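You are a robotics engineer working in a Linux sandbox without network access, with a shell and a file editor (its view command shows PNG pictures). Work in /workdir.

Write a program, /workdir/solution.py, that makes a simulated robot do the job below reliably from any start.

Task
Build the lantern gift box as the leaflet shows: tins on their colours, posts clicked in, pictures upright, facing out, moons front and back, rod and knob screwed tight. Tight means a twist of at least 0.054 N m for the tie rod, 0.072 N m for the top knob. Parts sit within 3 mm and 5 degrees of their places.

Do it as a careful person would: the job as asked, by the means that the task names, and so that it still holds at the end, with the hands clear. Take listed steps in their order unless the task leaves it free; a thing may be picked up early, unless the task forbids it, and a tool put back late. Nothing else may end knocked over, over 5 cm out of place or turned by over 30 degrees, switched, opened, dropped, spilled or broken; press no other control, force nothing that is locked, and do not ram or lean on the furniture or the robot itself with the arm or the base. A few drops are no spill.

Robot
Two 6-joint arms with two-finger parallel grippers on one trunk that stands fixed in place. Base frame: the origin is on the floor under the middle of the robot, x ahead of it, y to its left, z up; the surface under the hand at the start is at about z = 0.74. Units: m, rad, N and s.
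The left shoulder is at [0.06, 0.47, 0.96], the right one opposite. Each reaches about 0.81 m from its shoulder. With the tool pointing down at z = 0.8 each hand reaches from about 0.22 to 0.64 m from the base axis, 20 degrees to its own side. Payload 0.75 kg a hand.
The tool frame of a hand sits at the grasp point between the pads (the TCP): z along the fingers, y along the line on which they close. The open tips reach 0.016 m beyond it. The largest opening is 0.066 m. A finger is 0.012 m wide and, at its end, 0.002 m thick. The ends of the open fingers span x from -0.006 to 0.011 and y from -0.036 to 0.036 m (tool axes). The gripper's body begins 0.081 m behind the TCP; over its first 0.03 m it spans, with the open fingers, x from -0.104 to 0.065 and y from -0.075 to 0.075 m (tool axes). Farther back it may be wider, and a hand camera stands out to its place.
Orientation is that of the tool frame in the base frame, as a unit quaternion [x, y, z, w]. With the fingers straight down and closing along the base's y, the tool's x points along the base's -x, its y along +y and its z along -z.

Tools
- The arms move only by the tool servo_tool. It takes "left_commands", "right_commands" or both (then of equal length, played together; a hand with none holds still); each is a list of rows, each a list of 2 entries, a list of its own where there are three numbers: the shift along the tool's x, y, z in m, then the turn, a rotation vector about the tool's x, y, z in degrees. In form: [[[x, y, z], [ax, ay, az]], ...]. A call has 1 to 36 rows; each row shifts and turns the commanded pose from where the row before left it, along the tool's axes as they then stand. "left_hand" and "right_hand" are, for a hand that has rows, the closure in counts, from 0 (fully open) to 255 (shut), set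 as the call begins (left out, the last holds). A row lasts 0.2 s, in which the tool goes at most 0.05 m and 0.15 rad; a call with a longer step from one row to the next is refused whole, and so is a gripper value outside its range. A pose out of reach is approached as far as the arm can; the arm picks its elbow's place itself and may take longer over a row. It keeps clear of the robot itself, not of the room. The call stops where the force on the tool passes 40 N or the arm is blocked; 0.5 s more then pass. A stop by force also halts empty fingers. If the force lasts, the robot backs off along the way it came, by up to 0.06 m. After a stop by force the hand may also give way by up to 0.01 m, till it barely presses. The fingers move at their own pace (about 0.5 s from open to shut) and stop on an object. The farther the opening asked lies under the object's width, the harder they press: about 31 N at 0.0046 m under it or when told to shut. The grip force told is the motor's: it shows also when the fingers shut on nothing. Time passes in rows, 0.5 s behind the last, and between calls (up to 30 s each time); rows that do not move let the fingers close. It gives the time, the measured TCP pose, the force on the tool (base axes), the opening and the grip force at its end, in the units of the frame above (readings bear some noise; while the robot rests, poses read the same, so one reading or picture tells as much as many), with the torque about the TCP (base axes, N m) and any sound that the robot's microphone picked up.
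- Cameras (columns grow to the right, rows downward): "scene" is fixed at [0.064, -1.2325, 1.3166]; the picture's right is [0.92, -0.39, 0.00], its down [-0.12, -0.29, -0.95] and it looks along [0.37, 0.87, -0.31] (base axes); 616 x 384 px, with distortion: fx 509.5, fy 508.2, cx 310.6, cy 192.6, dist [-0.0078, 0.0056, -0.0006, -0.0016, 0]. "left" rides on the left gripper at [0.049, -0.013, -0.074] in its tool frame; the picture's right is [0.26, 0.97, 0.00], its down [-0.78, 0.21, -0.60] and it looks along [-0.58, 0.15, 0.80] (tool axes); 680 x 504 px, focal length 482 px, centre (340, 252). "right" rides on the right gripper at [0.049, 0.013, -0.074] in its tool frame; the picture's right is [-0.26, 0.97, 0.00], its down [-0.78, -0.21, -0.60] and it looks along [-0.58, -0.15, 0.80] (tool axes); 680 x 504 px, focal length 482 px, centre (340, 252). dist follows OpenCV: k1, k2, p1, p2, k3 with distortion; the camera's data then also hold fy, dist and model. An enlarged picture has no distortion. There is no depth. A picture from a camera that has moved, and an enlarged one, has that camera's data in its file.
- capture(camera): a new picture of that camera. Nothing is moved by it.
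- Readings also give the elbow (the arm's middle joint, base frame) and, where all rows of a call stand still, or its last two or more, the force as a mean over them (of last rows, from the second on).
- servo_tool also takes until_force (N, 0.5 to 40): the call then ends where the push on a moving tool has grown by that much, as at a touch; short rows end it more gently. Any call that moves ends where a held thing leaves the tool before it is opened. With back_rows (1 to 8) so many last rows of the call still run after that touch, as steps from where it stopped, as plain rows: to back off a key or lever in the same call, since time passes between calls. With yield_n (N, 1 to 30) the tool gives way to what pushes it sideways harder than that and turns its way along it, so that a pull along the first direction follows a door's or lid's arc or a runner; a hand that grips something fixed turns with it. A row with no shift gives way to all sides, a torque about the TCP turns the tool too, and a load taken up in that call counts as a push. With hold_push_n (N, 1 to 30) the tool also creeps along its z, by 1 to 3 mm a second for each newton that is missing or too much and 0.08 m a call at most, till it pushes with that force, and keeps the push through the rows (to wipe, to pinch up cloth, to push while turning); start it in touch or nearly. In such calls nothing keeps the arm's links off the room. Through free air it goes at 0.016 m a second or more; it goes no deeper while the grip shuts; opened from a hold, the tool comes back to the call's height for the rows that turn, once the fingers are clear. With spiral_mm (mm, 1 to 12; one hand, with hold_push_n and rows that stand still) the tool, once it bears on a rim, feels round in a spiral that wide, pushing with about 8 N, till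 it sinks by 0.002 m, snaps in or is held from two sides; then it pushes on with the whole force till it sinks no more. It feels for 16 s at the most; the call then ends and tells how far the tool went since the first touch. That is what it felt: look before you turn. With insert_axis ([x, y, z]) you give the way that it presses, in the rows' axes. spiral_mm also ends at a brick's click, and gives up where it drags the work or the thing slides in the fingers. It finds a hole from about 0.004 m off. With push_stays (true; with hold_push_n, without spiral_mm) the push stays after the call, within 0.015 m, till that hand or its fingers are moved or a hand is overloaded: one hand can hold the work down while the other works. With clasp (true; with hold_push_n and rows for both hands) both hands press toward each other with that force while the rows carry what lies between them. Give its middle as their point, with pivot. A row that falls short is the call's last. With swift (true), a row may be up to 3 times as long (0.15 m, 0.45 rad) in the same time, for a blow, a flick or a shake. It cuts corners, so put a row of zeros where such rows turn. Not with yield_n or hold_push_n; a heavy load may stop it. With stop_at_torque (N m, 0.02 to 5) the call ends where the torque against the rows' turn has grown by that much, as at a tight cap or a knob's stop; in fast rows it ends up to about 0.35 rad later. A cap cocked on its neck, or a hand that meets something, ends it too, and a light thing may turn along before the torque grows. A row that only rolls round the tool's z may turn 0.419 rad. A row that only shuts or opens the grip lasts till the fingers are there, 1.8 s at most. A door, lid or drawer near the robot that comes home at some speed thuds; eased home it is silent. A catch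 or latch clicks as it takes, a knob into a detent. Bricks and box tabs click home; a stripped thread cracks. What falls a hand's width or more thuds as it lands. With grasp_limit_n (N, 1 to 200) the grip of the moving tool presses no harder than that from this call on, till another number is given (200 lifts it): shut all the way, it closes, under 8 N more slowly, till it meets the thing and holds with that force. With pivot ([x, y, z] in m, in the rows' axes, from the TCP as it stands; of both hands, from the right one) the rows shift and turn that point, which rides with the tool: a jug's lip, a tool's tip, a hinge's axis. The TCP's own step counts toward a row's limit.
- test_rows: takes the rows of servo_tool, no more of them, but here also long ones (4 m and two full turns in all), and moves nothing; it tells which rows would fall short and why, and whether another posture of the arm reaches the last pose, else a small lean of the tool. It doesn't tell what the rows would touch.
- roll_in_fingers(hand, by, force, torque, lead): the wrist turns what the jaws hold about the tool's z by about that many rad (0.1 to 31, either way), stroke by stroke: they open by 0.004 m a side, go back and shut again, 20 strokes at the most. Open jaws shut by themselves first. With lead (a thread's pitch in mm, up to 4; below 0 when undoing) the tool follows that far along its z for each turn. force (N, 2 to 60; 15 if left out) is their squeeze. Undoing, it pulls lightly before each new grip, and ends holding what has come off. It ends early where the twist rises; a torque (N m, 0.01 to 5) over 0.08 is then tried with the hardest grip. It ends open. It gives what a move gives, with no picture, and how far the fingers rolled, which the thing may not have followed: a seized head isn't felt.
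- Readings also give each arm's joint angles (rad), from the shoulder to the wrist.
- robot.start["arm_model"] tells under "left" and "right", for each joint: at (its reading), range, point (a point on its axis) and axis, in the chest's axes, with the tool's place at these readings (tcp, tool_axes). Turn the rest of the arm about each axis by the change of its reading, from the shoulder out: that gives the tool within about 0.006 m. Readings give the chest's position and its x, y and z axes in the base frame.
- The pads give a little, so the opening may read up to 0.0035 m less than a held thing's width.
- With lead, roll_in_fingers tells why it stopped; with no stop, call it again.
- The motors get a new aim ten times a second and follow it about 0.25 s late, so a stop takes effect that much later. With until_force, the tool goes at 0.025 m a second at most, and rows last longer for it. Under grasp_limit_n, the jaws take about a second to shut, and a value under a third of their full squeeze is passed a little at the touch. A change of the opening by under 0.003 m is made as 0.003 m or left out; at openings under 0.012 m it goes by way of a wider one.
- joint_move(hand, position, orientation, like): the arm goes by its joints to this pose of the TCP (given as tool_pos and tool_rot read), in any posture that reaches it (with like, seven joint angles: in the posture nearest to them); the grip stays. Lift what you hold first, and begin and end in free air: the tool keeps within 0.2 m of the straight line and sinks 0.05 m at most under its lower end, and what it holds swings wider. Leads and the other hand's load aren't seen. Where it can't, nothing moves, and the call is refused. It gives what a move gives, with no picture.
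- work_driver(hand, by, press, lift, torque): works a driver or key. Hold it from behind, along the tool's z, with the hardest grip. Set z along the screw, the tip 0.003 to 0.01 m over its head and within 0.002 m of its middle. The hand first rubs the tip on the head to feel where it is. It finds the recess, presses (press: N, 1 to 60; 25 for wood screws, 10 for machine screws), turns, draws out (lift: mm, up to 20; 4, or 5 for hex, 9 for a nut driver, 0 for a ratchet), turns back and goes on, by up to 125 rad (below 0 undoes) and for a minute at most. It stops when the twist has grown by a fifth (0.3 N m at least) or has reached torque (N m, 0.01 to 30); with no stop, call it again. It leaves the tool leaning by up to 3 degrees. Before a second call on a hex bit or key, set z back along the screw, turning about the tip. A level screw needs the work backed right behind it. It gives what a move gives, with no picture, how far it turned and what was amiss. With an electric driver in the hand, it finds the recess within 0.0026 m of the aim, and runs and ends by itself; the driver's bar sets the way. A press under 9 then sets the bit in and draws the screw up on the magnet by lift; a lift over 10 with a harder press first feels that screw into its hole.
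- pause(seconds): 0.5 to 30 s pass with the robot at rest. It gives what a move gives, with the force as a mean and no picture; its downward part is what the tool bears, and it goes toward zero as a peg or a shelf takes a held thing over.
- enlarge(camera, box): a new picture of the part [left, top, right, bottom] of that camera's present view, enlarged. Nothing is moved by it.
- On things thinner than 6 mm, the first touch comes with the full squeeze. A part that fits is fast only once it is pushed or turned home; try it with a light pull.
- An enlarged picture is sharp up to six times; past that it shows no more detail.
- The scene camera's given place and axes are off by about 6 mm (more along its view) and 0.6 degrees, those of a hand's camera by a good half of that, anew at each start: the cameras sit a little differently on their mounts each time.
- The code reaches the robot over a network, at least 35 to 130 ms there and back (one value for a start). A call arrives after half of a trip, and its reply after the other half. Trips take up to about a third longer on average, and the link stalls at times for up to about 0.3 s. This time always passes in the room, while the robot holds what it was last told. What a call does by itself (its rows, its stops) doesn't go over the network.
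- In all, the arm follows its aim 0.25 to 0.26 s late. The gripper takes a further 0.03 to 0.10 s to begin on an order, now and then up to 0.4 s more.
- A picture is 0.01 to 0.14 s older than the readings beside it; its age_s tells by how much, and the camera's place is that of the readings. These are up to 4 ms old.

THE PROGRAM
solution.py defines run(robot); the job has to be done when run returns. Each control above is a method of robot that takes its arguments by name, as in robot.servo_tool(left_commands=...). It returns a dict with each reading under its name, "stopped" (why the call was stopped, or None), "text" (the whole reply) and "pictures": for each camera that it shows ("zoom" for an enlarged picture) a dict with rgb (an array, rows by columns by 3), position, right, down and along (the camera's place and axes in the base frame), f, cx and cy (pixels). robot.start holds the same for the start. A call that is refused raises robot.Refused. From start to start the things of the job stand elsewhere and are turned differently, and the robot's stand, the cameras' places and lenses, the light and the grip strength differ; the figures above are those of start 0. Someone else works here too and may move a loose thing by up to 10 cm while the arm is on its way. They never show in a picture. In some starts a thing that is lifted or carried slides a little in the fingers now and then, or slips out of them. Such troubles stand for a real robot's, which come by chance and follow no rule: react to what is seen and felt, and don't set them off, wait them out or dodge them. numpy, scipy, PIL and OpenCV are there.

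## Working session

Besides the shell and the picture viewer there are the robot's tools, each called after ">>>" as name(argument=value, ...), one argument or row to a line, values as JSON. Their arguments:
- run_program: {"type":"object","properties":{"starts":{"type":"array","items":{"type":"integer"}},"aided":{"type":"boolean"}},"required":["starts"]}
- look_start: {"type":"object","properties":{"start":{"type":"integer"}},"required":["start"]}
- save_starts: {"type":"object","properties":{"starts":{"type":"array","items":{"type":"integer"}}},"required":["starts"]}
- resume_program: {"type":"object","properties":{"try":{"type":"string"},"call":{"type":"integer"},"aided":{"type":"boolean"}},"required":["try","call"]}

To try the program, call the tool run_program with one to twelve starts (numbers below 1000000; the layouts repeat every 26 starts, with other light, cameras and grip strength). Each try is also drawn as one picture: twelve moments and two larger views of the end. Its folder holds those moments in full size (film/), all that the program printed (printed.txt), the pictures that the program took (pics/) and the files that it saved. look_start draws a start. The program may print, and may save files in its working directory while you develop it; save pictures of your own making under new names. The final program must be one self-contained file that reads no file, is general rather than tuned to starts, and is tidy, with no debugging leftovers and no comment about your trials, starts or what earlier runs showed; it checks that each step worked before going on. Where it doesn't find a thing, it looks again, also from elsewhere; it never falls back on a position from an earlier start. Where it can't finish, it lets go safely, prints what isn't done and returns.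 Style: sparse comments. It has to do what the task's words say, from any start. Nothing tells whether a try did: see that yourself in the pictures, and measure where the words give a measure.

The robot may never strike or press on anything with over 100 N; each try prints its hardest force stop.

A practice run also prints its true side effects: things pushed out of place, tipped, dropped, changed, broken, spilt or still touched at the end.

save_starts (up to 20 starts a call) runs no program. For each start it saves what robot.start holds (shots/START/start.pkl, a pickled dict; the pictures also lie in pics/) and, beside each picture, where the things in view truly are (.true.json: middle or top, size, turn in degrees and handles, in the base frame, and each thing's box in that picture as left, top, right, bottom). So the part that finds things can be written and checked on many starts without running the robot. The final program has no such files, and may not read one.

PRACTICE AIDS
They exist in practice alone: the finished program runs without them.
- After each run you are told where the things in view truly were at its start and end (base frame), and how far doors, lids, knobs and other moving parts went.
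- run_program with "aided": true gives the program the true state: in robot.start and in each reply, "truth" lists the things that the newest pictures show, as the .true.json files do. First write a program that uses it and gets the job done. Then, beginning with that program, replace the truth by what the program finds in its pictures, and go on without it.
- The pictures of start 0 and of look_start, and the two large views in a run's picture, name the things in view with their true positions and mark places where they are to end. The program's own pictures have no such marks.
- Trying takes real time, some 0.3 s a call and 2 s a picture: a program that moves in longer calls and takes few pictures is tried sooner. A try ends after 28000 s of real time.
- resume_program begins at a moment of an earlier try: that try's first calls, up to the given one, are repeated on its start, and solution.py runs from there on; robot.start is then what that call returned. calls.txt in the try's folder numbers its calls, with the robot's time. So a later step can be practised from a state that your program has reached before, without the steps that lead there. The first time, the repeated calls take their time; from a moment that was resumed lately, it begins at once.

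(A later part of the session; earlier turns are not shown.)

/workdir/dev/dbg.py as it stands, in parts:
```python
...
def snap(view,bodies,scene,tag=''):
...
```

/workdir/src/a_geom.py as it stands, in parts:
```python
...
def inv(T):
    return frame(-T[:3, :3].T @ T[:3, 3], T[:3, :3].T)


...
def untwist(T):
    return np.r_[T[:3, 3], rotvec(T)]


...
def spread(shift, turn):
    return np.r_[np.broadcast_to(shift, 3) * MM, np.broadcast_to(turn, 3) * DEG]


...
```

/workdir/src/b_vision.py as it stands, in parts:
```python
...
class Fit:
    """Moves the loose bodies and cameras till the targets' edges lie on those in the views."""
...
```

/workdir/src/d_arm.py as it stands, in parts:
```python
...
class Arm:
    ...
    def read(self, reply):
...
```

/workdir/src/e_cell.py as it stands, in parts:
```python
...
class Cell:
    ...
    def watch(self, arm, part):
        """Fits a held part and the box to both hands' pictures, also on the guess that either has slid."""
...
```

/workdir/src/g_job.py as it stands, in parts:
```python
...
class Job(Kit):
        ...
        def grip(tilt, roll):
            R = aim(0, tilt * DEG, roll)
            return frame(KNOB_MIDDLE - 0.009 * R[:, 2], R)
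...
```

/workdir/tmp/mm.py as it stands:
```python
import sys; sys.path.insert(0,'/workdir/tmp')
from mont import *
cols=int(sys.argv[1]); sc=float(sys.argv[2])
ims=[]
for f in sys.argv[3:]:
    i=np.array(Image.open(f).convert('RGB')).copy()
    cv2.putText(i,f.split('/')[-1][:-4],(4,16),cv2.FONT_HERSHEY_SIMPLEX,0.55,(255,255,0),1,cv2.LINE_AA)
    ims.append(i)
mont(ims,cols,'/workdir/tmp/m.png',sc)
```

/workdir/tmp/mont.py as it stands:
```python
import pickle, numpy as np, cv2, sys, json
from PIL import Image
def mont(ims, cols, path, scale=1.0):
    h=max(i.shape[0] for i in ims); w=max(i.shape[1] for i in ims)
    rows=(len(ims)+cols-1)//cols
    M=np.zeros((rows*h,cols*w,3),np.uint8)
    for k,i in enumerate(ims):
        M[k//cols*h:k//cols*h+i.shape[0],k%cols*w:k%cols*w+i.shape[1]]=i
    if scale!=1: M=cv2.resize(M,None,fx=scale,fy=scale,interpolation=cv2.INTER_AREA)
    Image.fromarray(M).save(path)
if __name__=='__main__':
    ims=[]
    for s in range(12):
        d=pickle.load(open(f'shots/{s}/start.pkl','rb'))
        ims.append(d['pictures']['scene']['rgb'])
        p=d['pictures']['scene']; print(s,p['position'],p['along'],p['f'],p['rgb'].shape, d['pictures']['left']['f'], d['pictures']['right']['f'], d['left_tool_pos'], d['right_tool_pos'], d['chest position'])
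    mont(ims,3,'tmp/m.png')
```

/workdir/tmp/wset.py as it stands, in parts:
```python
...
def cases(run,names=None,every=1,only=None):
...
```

```bash
cd /workdir && cat src/c_parts.py src/f_find.py
```

```text
# ---------------------------------------------------------------- the kit and the grippers (mm)

TABLE = 0.74
FEET = 0.002  # under the base (m)
CORNERS = ((1, 1), (-1, 1), (-1, -1), (1, -1))
DECK, WELL, WELL_DEPTH, SOCKET, STUD = 30.0, 29.0, 14.0, 66.0, 9.5
TIN_HEIGHT, POST_HEIGHT, TENON, ROD_HEIGHT, PANEL_HEIGHT = 84.0, 144.0, 14.0, 214.0, 128.0
KNOB_HEIGHT, KNOB_SEAT, RACK_TOP, TRAY_TOP = 35.5, 204.0, 27.0, 9.0
KNOB_MIDDLE = EZ * 0.02  # of its head (m)
FINGERTIP = np.array([0.0033, 0.0, 0.0141])  # in the tool frame (m)
# half width of eaves and skirt, height of eaves, half width, foot and top of the collar
LARGE_ROOF, SMALL_ROOF = (93.9, 80, 8.2, 21.8, 29.9, 52.0), (53.8, 27, 5.3, 15.8, 21.0, 35.1)
TIN_SLOTS = [(-75, y, 17) for y in (-102, -34, 34, 102)]
POST_SLOTS = [(0, y, 13) for y in (-104, -52, 0, 52)]
ROD_SLOT = (0, 104, 5)
PANEL_SLOTS = [(x, y, 11) for x in (80, 140) for y in (-68, 68)]


def square(half, z, x=0.0, y=0.0):
    return [(x + a * half, y + b * half, z) for a, b in CORNERS]


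def quarters():
    return [rot(EZ * k * np.pi / 2) for k in range(4)]


def ring(half, z, n=4):
    return [R @ (half, t, z) for R in quarters() for t in np.linspace(-half, half, n, endpoint=False)]


def column(z0, z1, n):
    return [(0, 0, z) for z in np.linspace(z0, z1, n)]


def base_shape():
    S = Shape().box((-85, -85, 0), (85, 85, DECK))
    S.mark("red", ring(78, DECK) + ring(55, DECK, 2)).mark("red", ring(100, DECK / 2), -1)
    S.mark("red", square(WELL, DECK - WELL_DEPTH), -3).mark("vivid", square(WELL, DECK - WELL_DEPTH), 6)
    S.outline(square(85, DECK), EZ, RED)
    for R in quarters():
        S.line(R @ (85, -85, 0), R @ (85, 85, 0), EZ, R @ EX, contrast=RED)
        S.line(R @ (85, 85, 0), R @ (85, 85, DECK), R @ (-1, -1, 0), R @ EX, R @ EY, RED)
    for a, b in CORNERS:
        S.outline(square(6.25, DECK, a * SOCKET, b * SOCKET), EZ, RED, hole=True)
        S.circle(np.array([a * WELL, b * WELL, DECK]), 20.73, RED, hole=True)
    return S.lathe([(3, DECK), (3, DECK + 8), (2, DECK + 9)], GOLD)


def rack_shape():
    S = Shape().box((-110, -140, 0), (170, 140, RACK_TOP), ANY)
    for x, y, _ in TIN_SLOTS:
        S.circle(np.array([x, y, RACK_TOP]), 21.5, ANY, hole=True)
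    return S


def tin_shape():
    S = Shape().lathe([(20, 0.4), (20, TIN_HEIGHT - 0.4)], ANY).mark("vivid", square(9, TIN_HEIGHT) + column(40, 60, 2))
    S.circle(EZ * (TIN_HEIGHT - 0.4), 19.7, ANY, rim=True)
    S.circle(EZ * 0.4, 19.7, ANY, normal=-EZ, rim=True)
    return S.band(20.1, 21.2, 23.4).band(20.1, 63.3, 65.5)


def post_shape():
    S = Shape().box((-8.87, -8.87, TENON), (8.87, 8.87, POST_HEIGHT - 0.15), DARK)
    S.box((-5.87, -5.87, 0.15), (5.87, 5.87, TENON), GOLD).mark("dark", column(50, 130, 6))
    for R in quarters():
        S.line(R @ (5.25, -2.4, POST_HEIGHT), R @ (5.25, 2.4, POST_HEIGHT), R @ -EX, EZ, contrast=GOLD)
        for s in (-1, 1):
            S.line(R @ (2.4, 2.4 * s, POST_HEIGHT), R @ (5.25, 2.4 * s, POST_HEIGHT), R @ EY * -s, EZ, contrast=GOLD)
            S.line(R @ (8.9, 2.35 * s, TENON + 2), R @ (8.9, 2.35 * s, POST_HEIGHT - 2), R @ EY * -s, R @ (0.06, s, 0), R @ (-1, s, 0), GOLD)
    return S


def rod_shape():
    S = Shape().lathe([(5.9, 0), (5.9, 197.5), (3, 201.5)], ANY).lathe([(2.9, 201.5), (2.9, 212.5)], GOLD)
    S.circle(EZ * 0, 5.7, ANY, normal=-EZ, rim=True)
    S.circle(EZ * (ROD_HEIGHT - 0.5), 2, GOLD, rim=True)
    return S.mark("gold", column(50, 190, 8))


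def panel_shape():
    S = Shape().box((-1.5, -60.4, 0), (1.5, 60.4, PANEL_HEIGHT), ANY)
    for half, margin, hole in ((53, 4.5, False), (51.3, 6.2, True)):
        S.outline([(-1.5, a * half, margin if b < 0 else PANEL_HEIGHT - margin) for a, b in CORNERS], -EX, GOLD, hole)
    for s in (-1, 1):
        S.line((-1.5, 56.3 * s, 2), (-1.5, 56.3 * s, PANEL_HEIGHT - 2), EY * s, -EX, contrast=GOLD)
    return S


def roof_shape(half, skirt, eave, collar, foot, top):
    S = Shape().solid(square(half, eave) + square(half, eave + 3.8) + square(collar, 0.7 * foot + 0.3 * eave))
    S.box((-collar, -collar, eave), (collar, collar, top)).box((-skirt, -skirt, 0), (skirt, skirt, eave))
    for R in quarters():
        out = R @ EX
        S.line(R @ (half, -half, eave + 3.8), R @ (half, half, eave + 3.8), -out, EZ + 0.12 * out, contrast=RED)
        S.line(R @ (half, -half, eave), R @ (half, half, eave), EZ, out, contrast=WARM)
        S.line(R @ (collar, -collar, foot), R @ (collar, collar, foot), EZ, out, contrast=GOLD)
        S.line(R @ (collar, -collar, top), R @ (collar, collar, top), -EZ, out, contrast=GOLD)
        S.line(R @ (collar, collar, foot), R @ (collar, collar, top), R @ (-1, -1, 0), out, R @ EY, GOLD)
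    S.outline(square(6.85, top), EZ, RED, hole=True)
    return S.mark("red", ring(half - 7, eave + 4) + ring(collar + 14, foot - 8, 2)).mark("red", ring(half + 9, eave), -1)


def knob_shape():
    S = Shape().lathe([(10.8, 0.2), (10.8, 13.6)], GOLD).lathe([(14.4, 13.6), (14.4, 26.2), (1.5, KNOB_HEIGHT)], GOLD)
    S.circle(EZ * 0.2, 10.8, GOLD, normal=-EZ, rim=True)
    S.circle(EZ * 13.6, 14.4, GOLD, normal=-EZ, rim=True)
    S.circle(EZ * 26.2, 14.4, GOLD, rim=True)
    return S.mark("gold", column(3, 30, 4) + square(6, 20)).mark("gold", ring(24, 17, 2) + column(-20, 54, 2), -0.6)


@functools.lru_cache(None)
def hand_shape(opening):
    """Fingers and gripper body in the tool frame."""
    S = Shape()
    for s in (-1, 1):
        def at(*p):
            return (np.reshape(p, (-1, 3)) + [0, opening / 2, 0]) * [1, s, 1]
        A, B, C, E, F = at(8.2, -0.4, 14.1, -1.5, -0.4, 14.1, -20.85, 5, -38.5, 8.05, 2.35, 14.1, 18.6, 24.9, -38.5)
        S.solid(np.vstack([A, B, C, E, F, at(-1.5, 2.3, 14.1, 18.6, 5, -38.5, -20.8, 25, -38.5,
                                             -30, 8, -65, -30, 28, -65, 19, 8, -81, 19, 28, -81, -26, 8, -81, -26, 28, -81)]))
        S.solid(np.vstack([at(x, y, z) for y in (6, 28) for x, z in ((17, -38), (26, -44), (30, -53), (27, -63), (17, -67))]))
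        for a, b, share in ((A, B, 1), (B, C, 0.6), (E, F, 0.5)):
            S.line(a, a + share * (b - a), (A + B + C + F) / 4 - a, 0.5 * EX - EZ, contrast=DARK)
    S.box((-24, -76, -103), (24, 76, -81)).box((-30, -32, -215), (40, 32, -103))
    return S.box((-105, -26, -145), (-30, 26, -86)).box((24, -22, -106), (62, 22, -88))


def camera_shape():
    return Shape().box((-9, -9, -19), (9, 9, -1))


def link_shape():
    return Shape().box((-35, -35, -25), (35, 35, 330))


def room_shape():
    """The robot's stand, the leaflet with the wall behind it, and the end of the table that others use."""
    S = Shape().box((-300, -800, 600), (178, 800, 836)).box((750, -800, 600), (1000, 800, 1300))
    return S.box((280, 520, 600), (750, 900, 900))
# ---------------------------------------------------------------- finding the kit

RACK_REGION = ((0.42, 0.66), (0.05, 0.38))
BASE_REGION = ((0.38, 0.70), (-0.22, 0.10))
TRAY_REGION = ((0.26, 0.72), (-0.60, -0.08))
COLOURS = ("orange", "green", "purple", "white")


def middle_of(region, height=0.03):
    return np.r_[np.mean(region, 1), TABLE + height]


def around(point, reach):
    return [(x - reach, x + reach) for x in point[:2]]


class Kit(Cell):
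    """Knows the parts, and finds them on the table."""

    def __init__(self, robot):
        super().__init__(robot)

        def stock(name, shape, width, slots):
            return [Part(name, shape, width, slot, self.rack) for slot in slots]
        self.base, self.rack = Body("base", base_shape()), Body("rack", rack_shape())
        self.tins, self.posts = stock("tin", tin_shape(), 40, TIN_SLOTS), stock("post", post_shape(), 18, POST_SLOTS)
        self.panels, (self.rod,) = stock("panel", panel_shape(), 2, PANEL_SLOTS), stock("rod", rod_shape(), 12, [ROD_SLOT])
        self.roofs = [Part(name, roof_shape(*size), 2 * size[3]) for name, size in (("large roof", LARGE_ROOF), ("small roof", SMALL_ROOF))]
        self.knob = Part("knob", knob_shape(), 29)
        self.wells = self.front = self.moons = self.rack_home = None

    def discover(self, arm, body, yaws, region, hidden=()):
        """Finds the base or the rack anew, which needs no calibrated arm."""
        self.calibration.forget(body)
        self.rest(arm.mate)
        before, middle, targets = body.T, middle_of(region, 0.05), self.family(body, ["panel"])
        stances = [level(0, 0, body.place[2], yaw * DEG) for yaw in yaws]
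        scene = [other for other in self.scene if other not in hidden]

        def guesses(view):
            yield from self.candidates([view], body, scene, stances, region, 0.006)
            for reach in (40, 120):
                body.T = before
                Loose(body, 1, 1).hunt([view], targets, scene, (reach, reach, 0), (0, 0, 18), 12)
                yield body.T
        for azimuth in arm.heading(middle) - arm.sign * np.array([0, 25, -25, 45]):
            view = self.look(arm, middle, azimuth + np.array([0, 15, -15, 35, -35]), (0.42, 0.37, 0.3), (0, 10, 20), [*hidden, *self.family(body)])
            if not self.calibration.knows(arm):
                self.measure_mount(arm, [view])
            for body.T in guesses(view):
                if self.sight(arm, view, body, targets, 46, 0.55, hidden):
                    self.calibration.solve()
                    return view
            body.T = before
        raise Missing(body, "is nowhere to be seen")

    def relocate(self, body):
        """Finds the base or the rack near where it was, turned much the same way."""
        arm = self.left if body is self.rack or self.right.load is not None else self.right
        self.discover(arm, body, yaw_of(body.T) / DEG + np.arange(-30, 31, 5), around(body.place, 0.14))

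    def calibrate(self, arm, body, targets, focus, looks, least):
        """Sights a landmark from several sides; returns the views in which it was found."""
        views, failed = [], False
        for azimuths, distance, tilts in looks:
            try:
                view = self.look(arm, apply(body.T, focus), azimuths, (distance, distance + 0.05, distance + 0.12), tilts)
            except NoView:
                continue
            if self.sight(arm, view, body, targets, 60):
                self.calibration.solve()
                views.append(view)
            elif failed:
                raise Missing(body)
            else:
                failed = True
        if len(views) < least:
            raise Missing(body, "isn't clearly seen")
        return views

    def survey_rack(self):
        arm, rack, views = self.left, self.rack, []
        targets = [rack, self.rod] + self.tins + self.posts + self.panels[:2]
        if not self.calibration.knows(arm):
            unknown = Body("unknown", Shape().box((380, 0, 740), (750, 520, 970)))
            rack.T, self.things = level(*middle_of(RACK_REGION, 0)), [unknown] + targets + self.panels[2:]
            views.append(self.discover(arm, rack, range(-21, 22, 3), RACK_REGION, [unknown]))
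        self.things = targets + self.panels[2:]
        looks = [((-85, -70), 0.33, (10,)), ((-40,), 0.3, (30, 20)), ((15, 0), 0.36, (25, 10)), ((-25,), 0.33, (0,))]
        views += self.calibrate(arm, rack, targets, (-0.02, 0, 0.08), looks, 3)
        self.measure_mount(arm, views)
        self.calibration.solve()
        patch = np.array(square(8, TIN_HEIGHT) + [p for z in (35, 50, 74) for p in square(14.4, z) + ring(20.4, z, 2)[1::2]]) * MM
        self.tins = [self.tins[i] for i in self.sort_colours(arm, rack, [apply(tin.pose, patch) for tin in self.tins])]
        face = np.array([(-1.6, y, z) for y in (-45, -35, 35, 45) for z in (70, 90, 105, 115)]) * MM
        for (blue,) in self.tally(arm, rack, ["blue"], [apply(panel.pose, face) for panel in self.panels]):
            if np.diff(np.sort(blue))[1] > 0.25:
                self.moons = [self.panels[i] for i in np.argsort(blue)[2:]]
                return

    def survey_base(self):
        arm, base, views = self.right, self.base, []
        if not self.calibration.knows(arm):
            base.T, self.things = level(*middle_of(BASE_REGION, FEET)), self.family(self.rack) + [base]
            views.append(self.discover(arm, base, range(0, 90, 5), BASE_REGION))
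        self.rest(self.left)
        looks = [((100, 85), 0.3, (10, 20)), ((-5, 10), 0.3, (20, 10)), ((50,), 0.24, (35, 25)), ((45,), 0.28, (0, 10))]
        views += self.calibrate(arm, base, [base], EZ * DECK * MM, looks, 3)
        self.measure_mount(arm, views)
        self.calibration.solve()
        self.orient_base()
        self.rest(arm)
        self.calibrate(self.left, base, [base], EZ * DECK * MM, [((-70, -55, -45), 0.32, (15, 25, 35)), ((-95, -85, -60), 0.34, (25, 35, 15, 45))], 1)
        self.rest(self.left)

    def orient_base(self):
        """Finds each colour's well. The front, with the label, is the side of the orange and the green one."""
        wells = np.array(square(WELL, DECK - WELL_DEPTH)) * MM
        floors = [apply(self.base.pose, well + np.array(square(3, WELL_DEPTH + 0.5)) * MM) for well in wells]
        self.wells = wells[self.sort_colours(self.right, self.base, floors)]
        self.front = unit((self.wells[0] + self.wells[1]) * [1, 1, 0])
        if norm(self.front) < 0.5:
            raise Missing(self.base, "isn't coloured as in the leaflet")

    def tally(self, arm, body, colours, patches):
        """The share of each colour in each patch of points on a body, from ever more views."""
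        shares, counts, points = np.zeros((len(colours), len(patches))), np.zeros(len(patches)), np.vstack(patches)
        for n, turn in enumerate((0, 15, -15, 40, -40)):
            azimuths = arm.heading(points.mean(0)) + turn + np.array([0, 10, -10])
            view = self.look(arm, points, azimuths, (0.3, 0.35, 0.26)) if n else arm.capture()
            for i, P in enumerate(patches):
                P = P[view.clear(P, self.scene, margin=0.0)]
                if len(P):
                    counts[i] += len(P)
                    shares[:, i] += [view.shows(colour, P).sum() for colour in colours]
            if counts.min() >= 3:
                note("   tally", colours, (shares / counts).round(2).tolist(), counts)  #dbg
                yield shares / counts
        raise Missing(body, "doesn't show its colours")

    def sort_colours(self, arm, body, patches):
        """Which of four patches has each of the tins' colours."""
        for shares in self.tally(arm, body, COLOURS[:3], patches):
            scores = sorted((shares[range(3), order[:3]].sum(), order) for order in itertools.permutations(range(4)))
            if scores[-1][0] - scores[-2][0] > 0.25:
                return list(scores[-1][1])

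    def follow_rack(self, view):
        """The rack is light and shifts a little whenever something is drawn from it."""
        rack, before, targets = self.rack, self.rack.T, self.family(self.rack, ["panel"])
        self.calibration.forget(rack)
        loose = Loose(rack, (2, 2, 0.3), (0.05, 0.05, 1))
        starts = [before] + loose.guesses([view], targets, self.scene, (9, 9, 0), (0, 0, 3))
        hits, share = best_fit([view], targets, [loose], self.scene, starts).support()
        note("   rack", hits, round(share, 2), untwist(inv(before) @ rack.T) / spread(1, 1))  #dbg
        rack.T = level(*rack.place[:2], before[2, 3], yaw_of(rack.T)) if hits > 60 and share > 0.45 else before

    def confirm(self, arm, part):
        """Makes sure that a thing is within a few millimetres of where it is thought to be, and measures it anew if it is loose."""
        view, before, stocked = arm.capture(), part.T, part.parent is self.rack
        if stocked:
            self.follow_rack(view)
        if stocked and part.name == "panel":
            Loose(part, 1, 1).hunt([view], [part], self.scene, (0, 5, 0), (0, 6, 0), 8)
        else:
            Loose(part, 1, 1).hunt([view], [part], self.scene, (6, 6, 0), 0, 4)
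        fit = Fit([view], [part], [Loose(part, (2, 2, 0.7), (0.5, 0.5, 1.5))], self.scene, (10, 6, 3, 2))
        hits, share = fit.support()
        note("   confirm", part.name, fit.support(), untwist(inv(before) @ part.T) / spread(1, 1))  #dbg
        snap(view, self.family(self.rack) if stocked else [part], self.scene, "take")  #dbg
        found = hits > 25 and share > (0.35 if part.parent else 0.5)
        if not found or part.parent or part in (self.base, self.rack):
            part.T = before
        if not found:
            raise Missing(part)

    def seated(self, arm, part):
        """Whether the part shows in its place on the base."""
        view, box = arm.capture(), [body for body in self.family(self.base, ("tin", "panel")) if body is not part]
        loose = [Loose(part, 1, 1), Loose(self.base, (2, 2, 0.5), (0.1, 0.1, 1))]
        fit = Fit([view], [part] + box, loose, self.scene, (8, 5, 3, 2))
        (hits, share), offset = fit.support([part]), loose[0].offset
        note("   seated", part.name, (hits, round(share, 2)), offset / spread(1, 1), loose[1].offset / spread(1, 1))  #dbg
        snap(view, [part] + box, self.scene, "seated")  #dbg
        fit.undo()
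        return hits > 15 and share > 0.35 and norm(offset[:3]) < 0.003

    def glance(self, arm, part, turn=0):
        points = apply(part.pose, part.shape.skin[::max(1, len(part.shape.skin) // 40)])
        self.rest(arm.mate)
        azimuths = arm.heading(part.place) + turn + np.array([0, 20, -20, 40, -40, 60, -60])
        self.travel(arm, self.viewpoint(arm, points, azimuths, (0.26, 0.32), (15, 30, 5), [part]), still=4)

    def find_part(self, part):
        """Looks for a part in its place on the base, in its slot, and on the table."""
        arm = self.left if part.slot is not None else self.right
        arm.grip(0.066)
        if part.goal is not None and norm((self.base.pose @ part.goal)[:2, 3] - part.place[:2]) < 0.04:
            part.parent, part.T = self.base, part.goal
            for turn in (-30, 30):
                self.glance(arm, part, turn)
                if self.seated(arm, part):
                    return
        if part.slot is not None:
            part.parent, part.T = self.rack, part.slot
            self.relocate(self.rack)
            self.glance(arm, part)
            self.confirm(arm, part)
        elif part is self.knob:
            self.find_knob()
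        else:
            self.find_roofs([part])

    def tray_views(self):
        """Ever more views of the table on the right, to begin with two."""
        views = []
        for azimuth, point in ((20, (0.54, -0.28)), (-10, (0.5, -0.36)), (50, (0.46, -0.22)), (-30, (0.42, -0.46)), (10, (0.56, -0.46)), (60, (0.34, -0.3))):
            views.append(self.look(self.right, (*point, TABLE), (azimuth, azimuth + 15, azimuth - 15), (0.42, 0.36), keep=True))
            if len(views) > 1:
                yield views

    def find_roofs(self, roofs):
        self.things = [body for body in self.things if body not in roofs]
        stances = [level(0, 0, TABLE + TRAY_TOP * MM, yaw * DEG) for yaw in range(0, 90, 5)]
        for views in self.tray_views():
            for roof in [roof for roof in roofs if roof not in self.things]:
                scene, roof.parent = [roof, self.room] + self.things, None
                for roof.T in self.candidates(views, roof, scene, stances, TRAY_REGION, 0.006):
                    Loose(roof, 1, 1).hunt(views, [roof], scene, (15, 15, 0), (0, 0, 9))
                    fit = Fit(views, [roof], [Loose(roof, (4, 4, 6), (1, 1, 3))], scene, (12, 8, 5, 3, 2))
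                    note("   roof", roof.name, fit.support(), roof.place, yaw_of(roof.T) / DEG, rotvec(roof.T)[:2] / DEG)  #dbg
                    for view in views: snap(view, [roof], scene, "roof")  #dbg
                    if fit.support()[0] > 100 and fit.support()[1] > 0.55:
                        self.things.append(roof)
                        break
            if all(roof in self.things for roof in roofs):
                return
        raise Trouble("a roof is nowhere to be seen")

    def find_knob(self):
        knob, stances = self.knob, self.knob_stances(60)
        self.things = [body for body in self.things if body is not knob]
        knob.parent = None
        for views in self.tray_views():
            for T in self.candidates(views, knob, [self.room] + self.things, stances, TRAY_REGION, 0.005, 2):
                if self.study_knob(apply(T, KNOB_MIDDLE)):
                    return
        raise Trouble("the knob is nowhere to be seen")

    @staticmethod
    def knob_stances(step):
        lying = [rot(EZ * yaw * DEG) @ rot(EY * np.pi / 2) for yaw in range(0, 360, step)]
        return [frame(EZ * (TABLE + 0.02) - R @ KNOB_MIDDLE, R) for R in [np.eye(3)] + lying]

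    def study_knob(self, point):
        """Finds out from close by whether the knob stands or lies there, and how."""
        arm, knob = self.right, self.knob
        views = [self.look(arm, point, arm.heading(point) + side * np.array([35, 20, 50]), (0.2, 0.24), (10, 20, 0), keep=True) for side in (-1, 1)]
        fits, scene = [], [knob, self.room] + self.things
        for T in self.candidates(views, knob, scene, self.knob_stances(60), around(point, 0.015), 0.002, 1):
            for stance in self.knob_stances(30):
                knob.T = shifted(stance, apply(T, KNOB_MIDDLE) * [1, 1, 0])
                fit = Fit(views, [knob], [Loose(knob, 6, (15, 15, 0.01), frame(KNOB_MIDDLE))], scene, (16, 12, 8, 5, 3, 2))
                fits.append((*fit.support(), knob.T))
        hits, share, knob.T = max(fits, key=lambda fit: fit[0] * fit[1], default=(0, 0, knob.T))
        note("   knob", hits, share, apply(knob.T, KNOB_MIDDLE), knob.T[:3, 2], sorted(f[0] for f in fits)[::-1])  #dbg
        for view in views: snap(view, [knob], scene, "knob")  #dbg
        if hits > 40 and share > 0.5:
            self.things = [body for body in self.things if body is not knob] + [knob]
            return True
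        return False
```

```bash
cd /workdir && sed -n 275,320p src/g_job.py; cat src/a_geom.py; cat tmp/wset.py tmp/w7.py tmp/w8.py
```

```text
            for push in (1.2, 2.2, 3.2):
                if mouth.push(0, 0, -dip - 0.5, 0, lean, force=(push, 0, -1.5))[0] > -1.5:
                    break
            if norm(mouth.state[:2]) < 7:
                mouth.push(0, 0, -dip - 1, 0, 0.7 * lean, force=(1.5, 0, -3.5), wait=False)
                mouth.push(0, 0, -dip - 2, force=(1.5, 0, -3.5), wait=False)
                for sway in ((0, -2), (2, 0), (-2, 0), (0, 2), (0, -3.5)):
                    state = mouth.push(0, 0, -8, *sway, force=(0.8, 0, -3))
                    if norm(state[:2]) > 7:
                        break
                    if state[2] < -5:
                        return mouth
            mouth.withdraw(20)
        raise Trouble(f"the {part.name} doesn't go in")

    def place_tin(self, i):
        arm, tin = self.left, self.tins[i]
        if tin.parent is self.base:
            return
        grips = [(tilt - 2 * depth, frame(EZ * (TIN_HEIGHT - depth) * MM, aim(heading * DEG, tilt * DEG)))
                 for heading in (-60, -30, 0, 30) for tilt in (5, 15, 25) for depth in (12, 22)]
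        places = [self.base.pose @ level(*self.wells[i], k * np.pi / 4) for k in range(8)]
        self.hold(arm, tin, [(*grip, place) for grip in grips for place in places], 0.056, (0.04, 0.1), 0.05)
        mouth = self.lead_in(arm, tin, WELL_DEPTH, [rot(EZ * k * np.pi / 4) @ (20, 0, 0) for k in range(8)], 10, 4)
        mouth.push(0, 0, -WELL_DEPTH, force=(0, 0, -2))
        self.watch(arm, tin)
        note("   seen", mouth.state)  #dbg
        if norm(mouth.state[:2]) > 3.5 or mouth.state[2] > 3 - WELL_DEPTH:
            raise Trouble("a tin doesn't sink into its well")
        self.release(arm, tin, 0.05, 0.06)

    def place_post(self, i):
        arm, post = self.left, self.posts[i]
        if post.parent is not self.base:
            sockets = [np.array(corner) * MM for corner in square(SOCKET, DECK - TENON)]
            socket = max((p for p in sockets if all(norm(other.T[:3, 3] - p) > 0.01 for other in self.posts[:i])),
                         key=lambda p: apply(self.base.pose, p) @ [0.2, 1, 0])
            grips = [(tilt + h / 3, frame(EZ * h * MM, aim(heading * DEG, tilt * DEG)))
                     for heading in (-90, 0, 90) for tilt in (0, 5, 12, 20, 28) for h in (90, 110, 125)]
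            places = [self.base.pose @ level(*socket, k * np.pi / 2) for k in range(4)]
            self.hold(arm, post, [(*grip, place) for grip in grips for place in places], 0.034, (0.045, 0.08))
            mouth = self.lead_in(arm, post, TENON, square(5.9, 0), 15, 2.4)
            arm.snapped = False
            for force in (8, 13, 18, 23, 28):
                if mouth.push(0, 0, -TENON, force=(0, 0, -force))[2] < -TENON - 4 or arm.snapped:
                    break
"""Builds the lantern gift box with two soft arms, guided by edge models fitted to the hand cameras' pictures."""
import functools
import itertools

import cv2
import numpy as np
from scipy.spatial import ConvexHull
from scipy.spatial.transform import Rotation

MM = 1e-3
DEG = np.pi / 180
EX, EY, EZ = np.eye(3)


class Trouble(Exception):
    pass


class NoView(Trouble):
    pass


class Missing(Trouble):
    def __init__(self, body, what="isn't where it was"):
        super().__init__(f"the {body.name} {what}")
        self.body = body


# ---------------------------------------------------------------- geometry

def unit(v):
    v = np.asarray(v, float)
    return v / np.maximum(np.linalg.norm(v, axis=-1, keepdims=True), 1e-12)


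def norm(v):
    return float(np.linalg.norm(v))


def rot(v):
    return cv2.Rodrigues(np.asarray(v, float))[0]


def rotvec(R):
    return Rotation.from_matrix(R[:3, :3]).as_rotvec()


def frame(p=(0, 0, 0), R=None):
    T = np.eye(4)
    T[:3, 3] = p
    if R is not None:
        T[:3, :3] = R
    return T


def level(x, y, z, yaw=0.0):
    return frame((x, y, z), rot(EZ * yaw))


def inv(T):
    return frame(-T[:3, :3].T @ T[:3, 3], T[:3, :3].T)


def apply(T, P):
    return np.asarray(P, float) @ T[:3, :3].T + T[:3, 3]


def twist(x):
    return frame(x[:3], rot(x[3:]))


def untwist(T):
    return np.r_[T[:3, 3], rotvec(T)]


def rigid(T):
    return twist(untwist(T))


def shifted(T, d):
    return frame(T[:3, 3] + d, T[:3, :3])


def yaw_of(T):
    return float(np.arctan2(T[1, 0] - T[0, 1], T[0, 0] + T[1, 1]))


def wrap(a, period=2 * np.pi):
    return (a + period / 2) % period - period / 2


def angle(a, b):
    return float(np.arccos(np.clip(unit(a) @ unit(b), -1, 1)))


def swing(a, b):
    """The least rotation that takes direction a to b."""
    return rot(unit(np.cross(a, b)) * angle(a, b))


def turn_about(axis, a, b):
    """The angle about an axis that takes a toward b."""
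    return float(np.arctan2(axis @ np.cross(a, b), a @ b - (axis @ a) * (axis @ b)))


def adjoint(T):
    """Carries twists given in the frame T over to the frame that T is given in."""
    R = T[:3, :3]
    return np.block([[R, np.cross(T[:3, 3], R.T).T], [np.zeros((3, 3)), R]])


def spread(shift, turn):
    return np.r_[np.broadcast_to(shift, 3) * MM, np.broadcast_to(turn, 3) * DEG]


def aim(heading, tilt=0.0, roll=0.0):
    """Tool axes: fingers down, then tilted out toward the heading, then rolled."""
    return rot(EZ * heading) @ rot(-EY * tilt) @ np.diag([-1.0, 1.0, -1.0]) @ rot(EZ * roll)


def blend(A, B, s):
    return frame(A[:3, 3] + s * (B[:3, 3] - A[:3, 3]), A[:3, :3] @ rot(s * rotvec(A[:3, :3].T @ B[:3, :3])))
# cases of watch() rebuilt from a run's log, trace and pictures
import os; os.environ['OMP_NUM_THREADS']=os.environ['OPENBLAS_NUM_THREADS']='1'
import sys,re,glob,json,pickle,time,copy
os.makedirs('/workdir/tmp/w%d'%os.getpid(),exist_ok=True); os.chdir('/workdir/tmp/w%d'%os.getpid())
exec(compile(open(os.environ.get('SOL','/workdir/solution.py')).read(),'/workdir/solution.py','exec'))
cv2.setNumThreads(1)
import builtins; builtins.CLASSES=globals()
from PIL import Image
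def unp(p):
    class U(pickle.Unpickler):
        def persistent_load(s,p): return None
    return U(open(p,'rb')).load()[1]
SH={}
def shapes(job):
    for b in job.things+[job.knob]:
        if b.name not in SH:
            SH[b.name]={'post':post_shape,'rod':rod_shape,'base':base_shape,'knob':knob_shape,'tin':tin_shape,'panel':panel_shape,'rack':rack_shape,
                'large roof':lambda:roof_shape(*LARGE_ROOF),'small roof':lambda:roof_shape(*SMALL_ROOF)}[b.name]()
        b.shape=SH[b.name]
def part_of(job,K):
    return (job.tins+job.posts+[job.rod]+[job.panels[i] for i in (1,0,3,2)]+job.roofs+[job.knob])[K-4]
def pic(f):
    j=json.load(open(f[:-3]+'json')); j['rgb']=np.array(Image.open(f).convert('RGB')); return j
def cases(run,names=None,every=1,only=None):
    d='/workdir/runs/'+run+'/'
    calls=[l.split()[3] for l in open(d+'calls.txt') if l[0].isdigit()]
    nums=[int(l.split()[0]) for l in open(d+'calls.txt') if l[0].isdigit()]
    files=sorted((f for f in glob.glob(d+'pics/*.png') if not os.path.basename(f).startswith('000_')),key=lambda f:int(os.path.basename(f).split('_')[0]))
    T=pickle.load(open(d+'trace.pkl','rb')); P={}; R={}; i=k=0
    for n,c in zip(nums,calls):
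        if c=='capture': P[n]=files[k]; k+=1; R[n]=T[i-1][3] if i else None
        else: i+=1
    K=None; cnt=0
    for l in open(d+'log.txt'):
        w=l.split()
        if len(w)>2 and w[1]=='STEP': K=int(w[2]); job=None; dB=np.eye(4); dP=np.eye(4)
        if len(w)>2 and w[1]=='watch':
            c=int(w[0][1:-1]); m=re.findall(r'\[([^\[\]]*)\]',l)
            dB=dB@twist(np.array(m[-1].split(),float)*spread(1,1))
            dp=twist(np.array(m[-2].split(),float)*spread(1,1))
            cnt+=1
            if (names and not any(n in l.split('[')[1] for n in names)) or cnt%every or (only and c not in only): continue
            if job is None:
                job=unp(d+f'step{K}.pkl'); B0=job.base.T.copy(); shapes(job); part=part_of(job,K)
                if os.path.exists(d+f'step{K+1}.pkl'):
                    j2=unp(d+f'step{K+1}.pkl'); part.grip,part.goal=part_of(j2,K).grip,part_of(j2,K).goal
                    if j2.rack is not None: job.rack.T=j2.rack.T
                elif part.name=='tin': part.grip=frame(EZ*.062,aim(0,5*DEG))
                elif part.name=='panel': part.grip=job.edge_grip(0,45,9)
                else: job=None; continue
                if part not in job.things: job.things.append(part)
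            arm=job.left if K<17 else job.right
            for a in job.arms: a.read(R[c]); a.load=None
            part.parent,part.T,arm.load=arm.hand,inv(part.grip),part
            job.base.T=B0@dB
            arm.capture=lambda keep=False,f=P[c],a=arm:View(pic(f),a.camera)
            arm.mate.capture=lambda keep=False,f=P[c-1],a=arm.mate:View(pic(f),a.camera)
            yield (run,c),job,arm,part
RUNS=[os.path.basename(r) for r in sorted(glob.glob('/workdir/runs/049_start*'))]
# reference by watch from the grip pose, then recovery from perturbed beliefs
exec(open('/workdir/tmp/wset.py').read())
snap=note=lambda *a:None
rng=np.random.default_rng(1); half=int(sys.argv[1]); every=int(sys.argv[2]); names=sys.argv[3].split(',') if len(sys.argv)>3 else None
for r in [r for r in RUNS if r[-2:] not in('29','62','57')][half::2]:
  for key,job,arm,part in cases(r,names,every=every):
    t=time.time(); B=job.base.T.copy()
    try: job.watch(arm,part)
    except Trouble as e: print(key,part.name,e); continue
    t=time.time()-t; ref=part.T.copy(); st=job.stats; d0=untwist(inv(part.grip)@inv(ref))/spread(1,1); out=[]
    for k in range(3):
        g=arm.pose[2,:3]; x=np.r_[g*rng.uniform(0,16)+rng.normal(0,2,3)*[1,0,1],0,rng.normal(0,5),0]
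        part.T=twist(x*spread(1,1))@ref; job.base.T=B
        try: job.watch(arm,part)
        except Trouble: out.append('T'); continue
        e=max(norm(apply(part.T,p)-apply(ref,p)) for p in (np.zeros(3),EZ*part.shape.skin[:,2].max()))/MM
        out.append(round(e,1) if e<2 else (round(e),round(job.stats[1][1],2)))
    print(key[0][-2:],key[1],part.name,[(h,round(s,2)) for h,s in st[0]],round(st[1][1],2),'box',round(st[2][1],2),d0.round(1),out,round(t,1),flush=True)
exec(open('/workdir/tmp/wset.py').read())
def note(*a): print(key,*a[1:])
_b=Loose.best_fit
def bf(s,*a,**k):
    r=_b(s,*a,**k); print('   ',s.body.name,s.fits); return r
Loose.best_fit=bf
for x in sys.argv[1:]:
  r,c=x.split(':')
  for key,job,arm,part in cases('049_start'+r,only=[int(c)]):
    try: job.watch(arm,part)
    except Trouble as e: print(e)
os.system('cd /workdir; python tmp/mm.py 4 0.6 $(ls -tr %s/s*.jpg)'%os.getcwd())
```

```bash
cd /workdir && cat > tmp/w8.py <<'EOF'
exec(open('/workdir/tmp/wset.py').read())
def note(*a): print(key,*a[1:])
for x in sys.argv[1:]:
  r,c=x.split(':')
  for key,job,arm,part in cases('049_start'+r,only=[int(c)]):
    try: job.watch(arm,part)
    except Trouble as e: print(e)
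os.system('cd /workdir; python tmp/mm.py 4 0.6 $(ls -tr %s/s*.jpg)'%os.getcwd())
EOF
python tmp/w8.py 51:331 59:317 50:296 40:336; sed -n 1,60p dev/aided.py; cat dev/full.py
```

```text
('049_start51', 331) rod [(102, np.float64(0.7183098591549296)), (114, np.float64(0.75)), (801, np.float64(0.7791828793774319)), (196, np.float64(0.8032786885245902))] [(np.float64(4.5), np.float64(0.91)), (np.float64(4.4), np.float64(0.91)), (np.float64(4.3), np.float64(0.91)), (np.float64(4.3), np.float64(0.91)), (np.float64(2.4), np.float64(0.71)), (np.float64(3.0), np.float64(0.77))] [  0.57  -0.48 -16.53  -0.2    0.9    0.  ] [ 0.01 -0.11 -0.02  0.01  0.02 -0.02]
('049_start59', 317) rod [(112, np.float64(0.8549618320610687)), (85, np.float64(0.6390977443609023)), (793, np.float64(0.8018200202224469)), (171, np.float64(0.7702702702702703))] [(np.float64(4.0), np.float64(0.79)), (np.float64(3.8), np.float64(0.8)), (np.float64(2.5), np.float64(0.73)), (np.float64(3.9), np.float64(0.8)), (np.float64(2.4), np.float64(0.68)), (np.float64(2.8), np.float64(0.75))] [ -0.37  -0.2  -13.5    0.2    0.95   0.  ] [ 0.   -0.05 -0.   -0.01 -0.03 -0.01]
('049_start50', 296) rod [(103, np.float64(0.7518248175182481)), (126, np.float64(0.7039106145251397)), (822, np.float64(0.8011695906432749)), (196, np.float64(0.8235294117647058))] [(np.float64(4.1), np.float64(0.83)), (np.float64(3.8), np.float64(0.83)), (np.float64(3.8), np.float64(0.83)), (np.float64(2.6), np.float64(0.74)), (np.float64(3.9), np.float64(0.82)), (np.float64(2.9), np.float64(0.72))] [ -0.52   0.01 -14.01  -0.09   1.35  -0.  ] [ 0.06  0.   -0.   -0.11 -0.09 -0.01]
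('049_start40', 336) rod [(92, np.float64(0.6917293233082706)), (131, np.float64(0.7751479289940828)), (796, np.float64(0.7675988428158148)), (190, np.float64(0.8260869565217391))] [(np.float64(4.2), np.float64(0.79)), (np.float64(3.8), np.float64(0.78)), (np.float64(3.6), np.float64(0.81)), (np.float64(3.8), np.float64(0.78)), (np.float64(2.9), np.float64(0.73)), (np.float64(3.5), np.float64(0.74))] [ 0.59  0.38 -6.11  0.05  1.1   0.  ] [ 0.02 -0.24 -0.04  0.07 -0.07 -0.04]
def guess(job,robot):
    g=lambda n:truths(robot,n)
    b=g('lantern base')[0]; job.base=Body('base',base_shape(),level(*b['centre'][:2],.742,b['yaw']*DEG))
    posts=np.array(sorted([t['centre'] for t in g('corner post')],key=lambda c:c[1])); rod=np.array(g('tie rod')[0]['centre'])
    d=rod-posts[0]; yaw=np.arctan2(-d[0],d[1]); c=(posts.sum(0)+rod)/5
    rack=job.rack=Body('rack',rack_shape(),level(c[0],c[1],.74,yaw))
    job.tins=[Body('tin',tin_shape(),frame(np.array(p)*MM),rack) for p in TIN_SLOTS]
    job.posts=[Body('post',post_shape(),frame(np.array(p)*MM),rack) for p in POST_SLOTS]
    job.rod=Body('rod',rod_shape(),frame(np.array(ROD_SLOT)*MM),rack)
    job.panels=[Body('panel',panel_shape(),frame(np.array(p)*MM,rot(EY*DEG*(2.7 if p[0]>100 else 0))),rack) for p in PANEL_SLOTS]
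    job.roofs=[]
    for n,h,t in (('large roof',LARGE_ROOF,0),('small roof',SMALL_ROOF,0)):
        b=g(n)[0]; job.roofs.append(Body(n,roof_shape(*h),level(*b['centre'][:2],.749,b['yaw']*DEG)))
    job.things=[job.base,rack,job.rod]+job.tins+job.posts+job.panels+job.roofs
def survey(job):
    L,R=job.arms
    job.rest(R)
    stock=job.tins+job.posts+[job.rod,job.rack]+job.panels[:2]
    for arm,body,tg,focus,views in ((L,job.rack,stock,apply(job.rack.T,(-.02,0,.08)),[((-30,),.36,(0,)),((-85,-70),.33,(10,)),((15,0),.36,(25,10)),((-40,),.3,(30,20))]),
            (R,job.base,[job.base],job.base.place+[0,0,.03],[((40,),.33,(0,10)),((100,85),.3,(10,20)),((-5,10),.3,(20,10)),((50,),.24,(35,25))])):
        V=[]
        for az,d,t in views:
            job.travel(arm,job.viewpoint(arm,focus,az,(d,d+.05),t),still=4); v=arm.capture(); V.append((v,arm.reply))
        job.measure_mount(arm,[v for v,_ in V])
        for v,r in V:
            arm.read(r)
            if job.sight(arm,v,body,tg,60): job.calibration.solve()
        note(arm.side,arm.offsets/DEG,job.calibration.misses)
        if arm is L: job.rest(L)
def save(job,name):
    class P(pickle.Pickler):
        def persistent_id(s,o): return 'robot' if o is job.left.robot else None
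        def reducer_override(s,o):
            if isinstance(o,type) and o.__module__=='<run_path>': return eval,('__import__("builtins").CLASSES["%s"]'%o.__name__,)
            return NotImplemented
    keep=[getattr(a,'reply',None) for a in job.arms]
    for a in job.arms: a.reply=None
    P(open(name+'.pkl','wb')).dump((CALLS[0],job))
    for a,k in zip(job.arms,keep): a.reply=k
    note('SAVED',name,'real',round(time.time()-T0))
def restore(robot,path):
    import builtins; builtins.CLASSES=globals()
    class U(pickle.Unpickler):
        def persistent_load(s,p): return robot
    CALLS[0],job=U(open(path,'rb')).load()
    for a in job.arms: a.__dict__.setdefault('aimed',None)
    job.room.shape=room_shape()
    for a in job.arms: a.chain.sense=np.sign(a.chain.axes[5] @ a.chain.tool[:3, 2])
    job.__dict__.setdefault('knob',Body('knob',knob_shape()))
    for r,h in zip(job.roofs,(LARGE_ROOF,SMALL_ROOF)): r.shape=roof_shape(*h)
    for b in job.things:
        f={'post':post_shape,'rod':rod_shape,'base':base_shape,'knob':knob_shape}.get(b.name)
        if f: b.shape=f()
    return job
T0=time.time()
def bench(job):
    L,R=job.arms
    job.slide_base(); c=job.base.place+[0,0,.03]
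    job.calibrate(R,job.base,[job.base],c,[((70,),.28,(15,)),((130,120),.28,(10,))]); job.rest(R)
    job.calibrate(L,job.base,[job.base],c,[((-70,),.28,(15,)),((-130,-120),.28,(10,))])
run=guarded(run)
```

View /workdir/tmp/m.png

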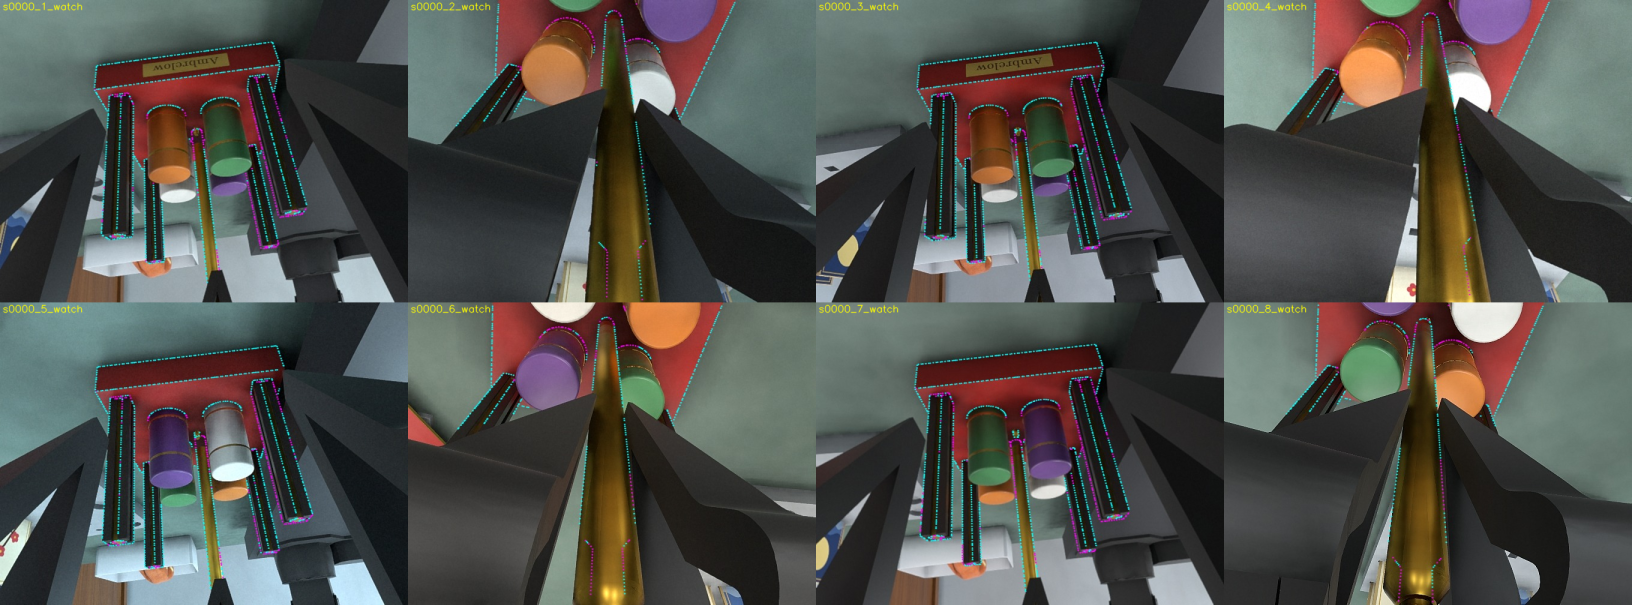

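```bash
cd /workdir && cat > tmp/w9.py <<'EOF'
exec(open('/workdir/tmp/wset.py').read())
def note(*a): pass
_i=Fit.improve
def imp(s,w,sl):
    _i(s,w,sl)
    if len(s.loose)==1 and s.loose[0].body.name=='rod' and s.__dict__.setdefault('n',N.__setitem__(0,N[0]+1) or N[0]) and ON[0]: print('  ',round(sl,2),(s.loose[0].offset/spread(1,1)).round(1), (untwist(T0@inv(s.loose[0].body.T))/spread(1,1)).round(1))
N=[0];ON=[1]
Fit.improve=imp
_b=best_fit
def best_fit(views,targets,loose,scene,starts,*a):
    if targets[0].name=='rod':
        print([ (untwist(T0@inv(T))/spread(1,1)).round(1)[2] for T in starts]); starts=starts[:1]
        s=loose[0].body.T; loose[0].body.T=starts[0]
        for v in views: snap(v,targets,scene,'a')
        loose[0].body.T=s
    return _b(views,targets,loose,scene,starts,*a)
for x in sys.argv[1:]:
  r,c=x.split(':')
  for key,job,arm,part in cases('049_start'+r,only=[int(c)]):
    T0=part.T.copy(); print(part.grip[:3,3])
    try: job.watch(arm,part)
    except Trouble as e: print(e)
os.system('cd /workdir; python tmp/mm.py 2 1.2 $(ls -tr %s/s*.jpg)'%os.getcwd())
EOF
python tmp/w9.py 51:331
```

```text
[0.   0.   0.15]
[np.float64(0.0), np.float64(1.2), np.float64(4.7), np.float64(1.6), np.float64(-6.4), np.float64(-17.6)]
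   4.8 [-1.   0.1 -0.9 -0.  -0.5  0. ] [ 0.9 -0.   0.8  0.   0.5 -0. ]
   2.8 [-1.   0.1 -1.6 -0.  -0.6 -0. ] [ 0.9 -0.1  1.6  0.   0.6  0. ]
   1.76 [-1.   0.2 -2.   0.  -0.6 -0. ] [ 0.9 -0.2  2.  -0.   0.6  0. ]
   1.44 [-0.9  0.3 -2.2  0.1 -0.6 -0. ] [ 0.9 -0.3  2.1 -0.1  0.6  0. ]
   3.0 [-1.   0.2 -1.4  0.1 -0.6  0. ] [ 0.9 -0.2  1.4 -0.1  0.6 -0. ]
   1.75 [-0.9  0.4 -1.5  0.1 -0.6  0. ] [ 0.9 -0.4  1.5 -0.1  0.6 -0. ]
   1.1 [-0.9  0.5 -1.7  0.2 -0.6  0. ] [ 0.8 -0.5  1.7 -0.2  0.6 -0. ]
   0.9 [-0.9  0.5 -1.7  0.2 -0.6  0. ] [ 0.8 -0.5  1.7 -0.2  0.6 -0. ]
   1.8 [-0.9  0.5 -1.7  0.2 -0.6 -0. ] [ 0.8 -0.5  1.7 -0.2  0.6  0. ]
   1.05 [-0.9  0.5 -1.8  0.3 -0.6  0. ] [ 0.8 -0.6  1.8 -0.3  0.6 -0. ]
   0.66 [-0.9  0.5 -1.8  0.3 -0.6  0. ] [ 0.8 -0.6  1.8 -0.3  0.6 -0. ]
   0.54 [-0.8  0.5 -1.8  0.3 -0.6  0. ] [ 0.8 -0.6  1.8 -0.3  0.6 -0. ]
   1.2 [-0.8  0.5 -1.8  0.3 -0.7 -0. ] [ 0.8 -0.6  1.8 -0.3  0.7  0. ]
   0.7 [-0.8  0.5 -1.8  0.3 -0.7 -0. ] [ 0.7 -0.6  1.8 -0.3  0.7  0. ]
   0.44 [-0.8  0.5 -1.8  0.3 -0.7  0. ] [ 0.7 -0.6  1.8 -0.3  0.7 -0. ]
   0.36 [-0.8  0.5 -1.8  0.3 -0.7 -0. ] [ 0.7 -0.5  1.8 -0.3  0.7  0. ]
```

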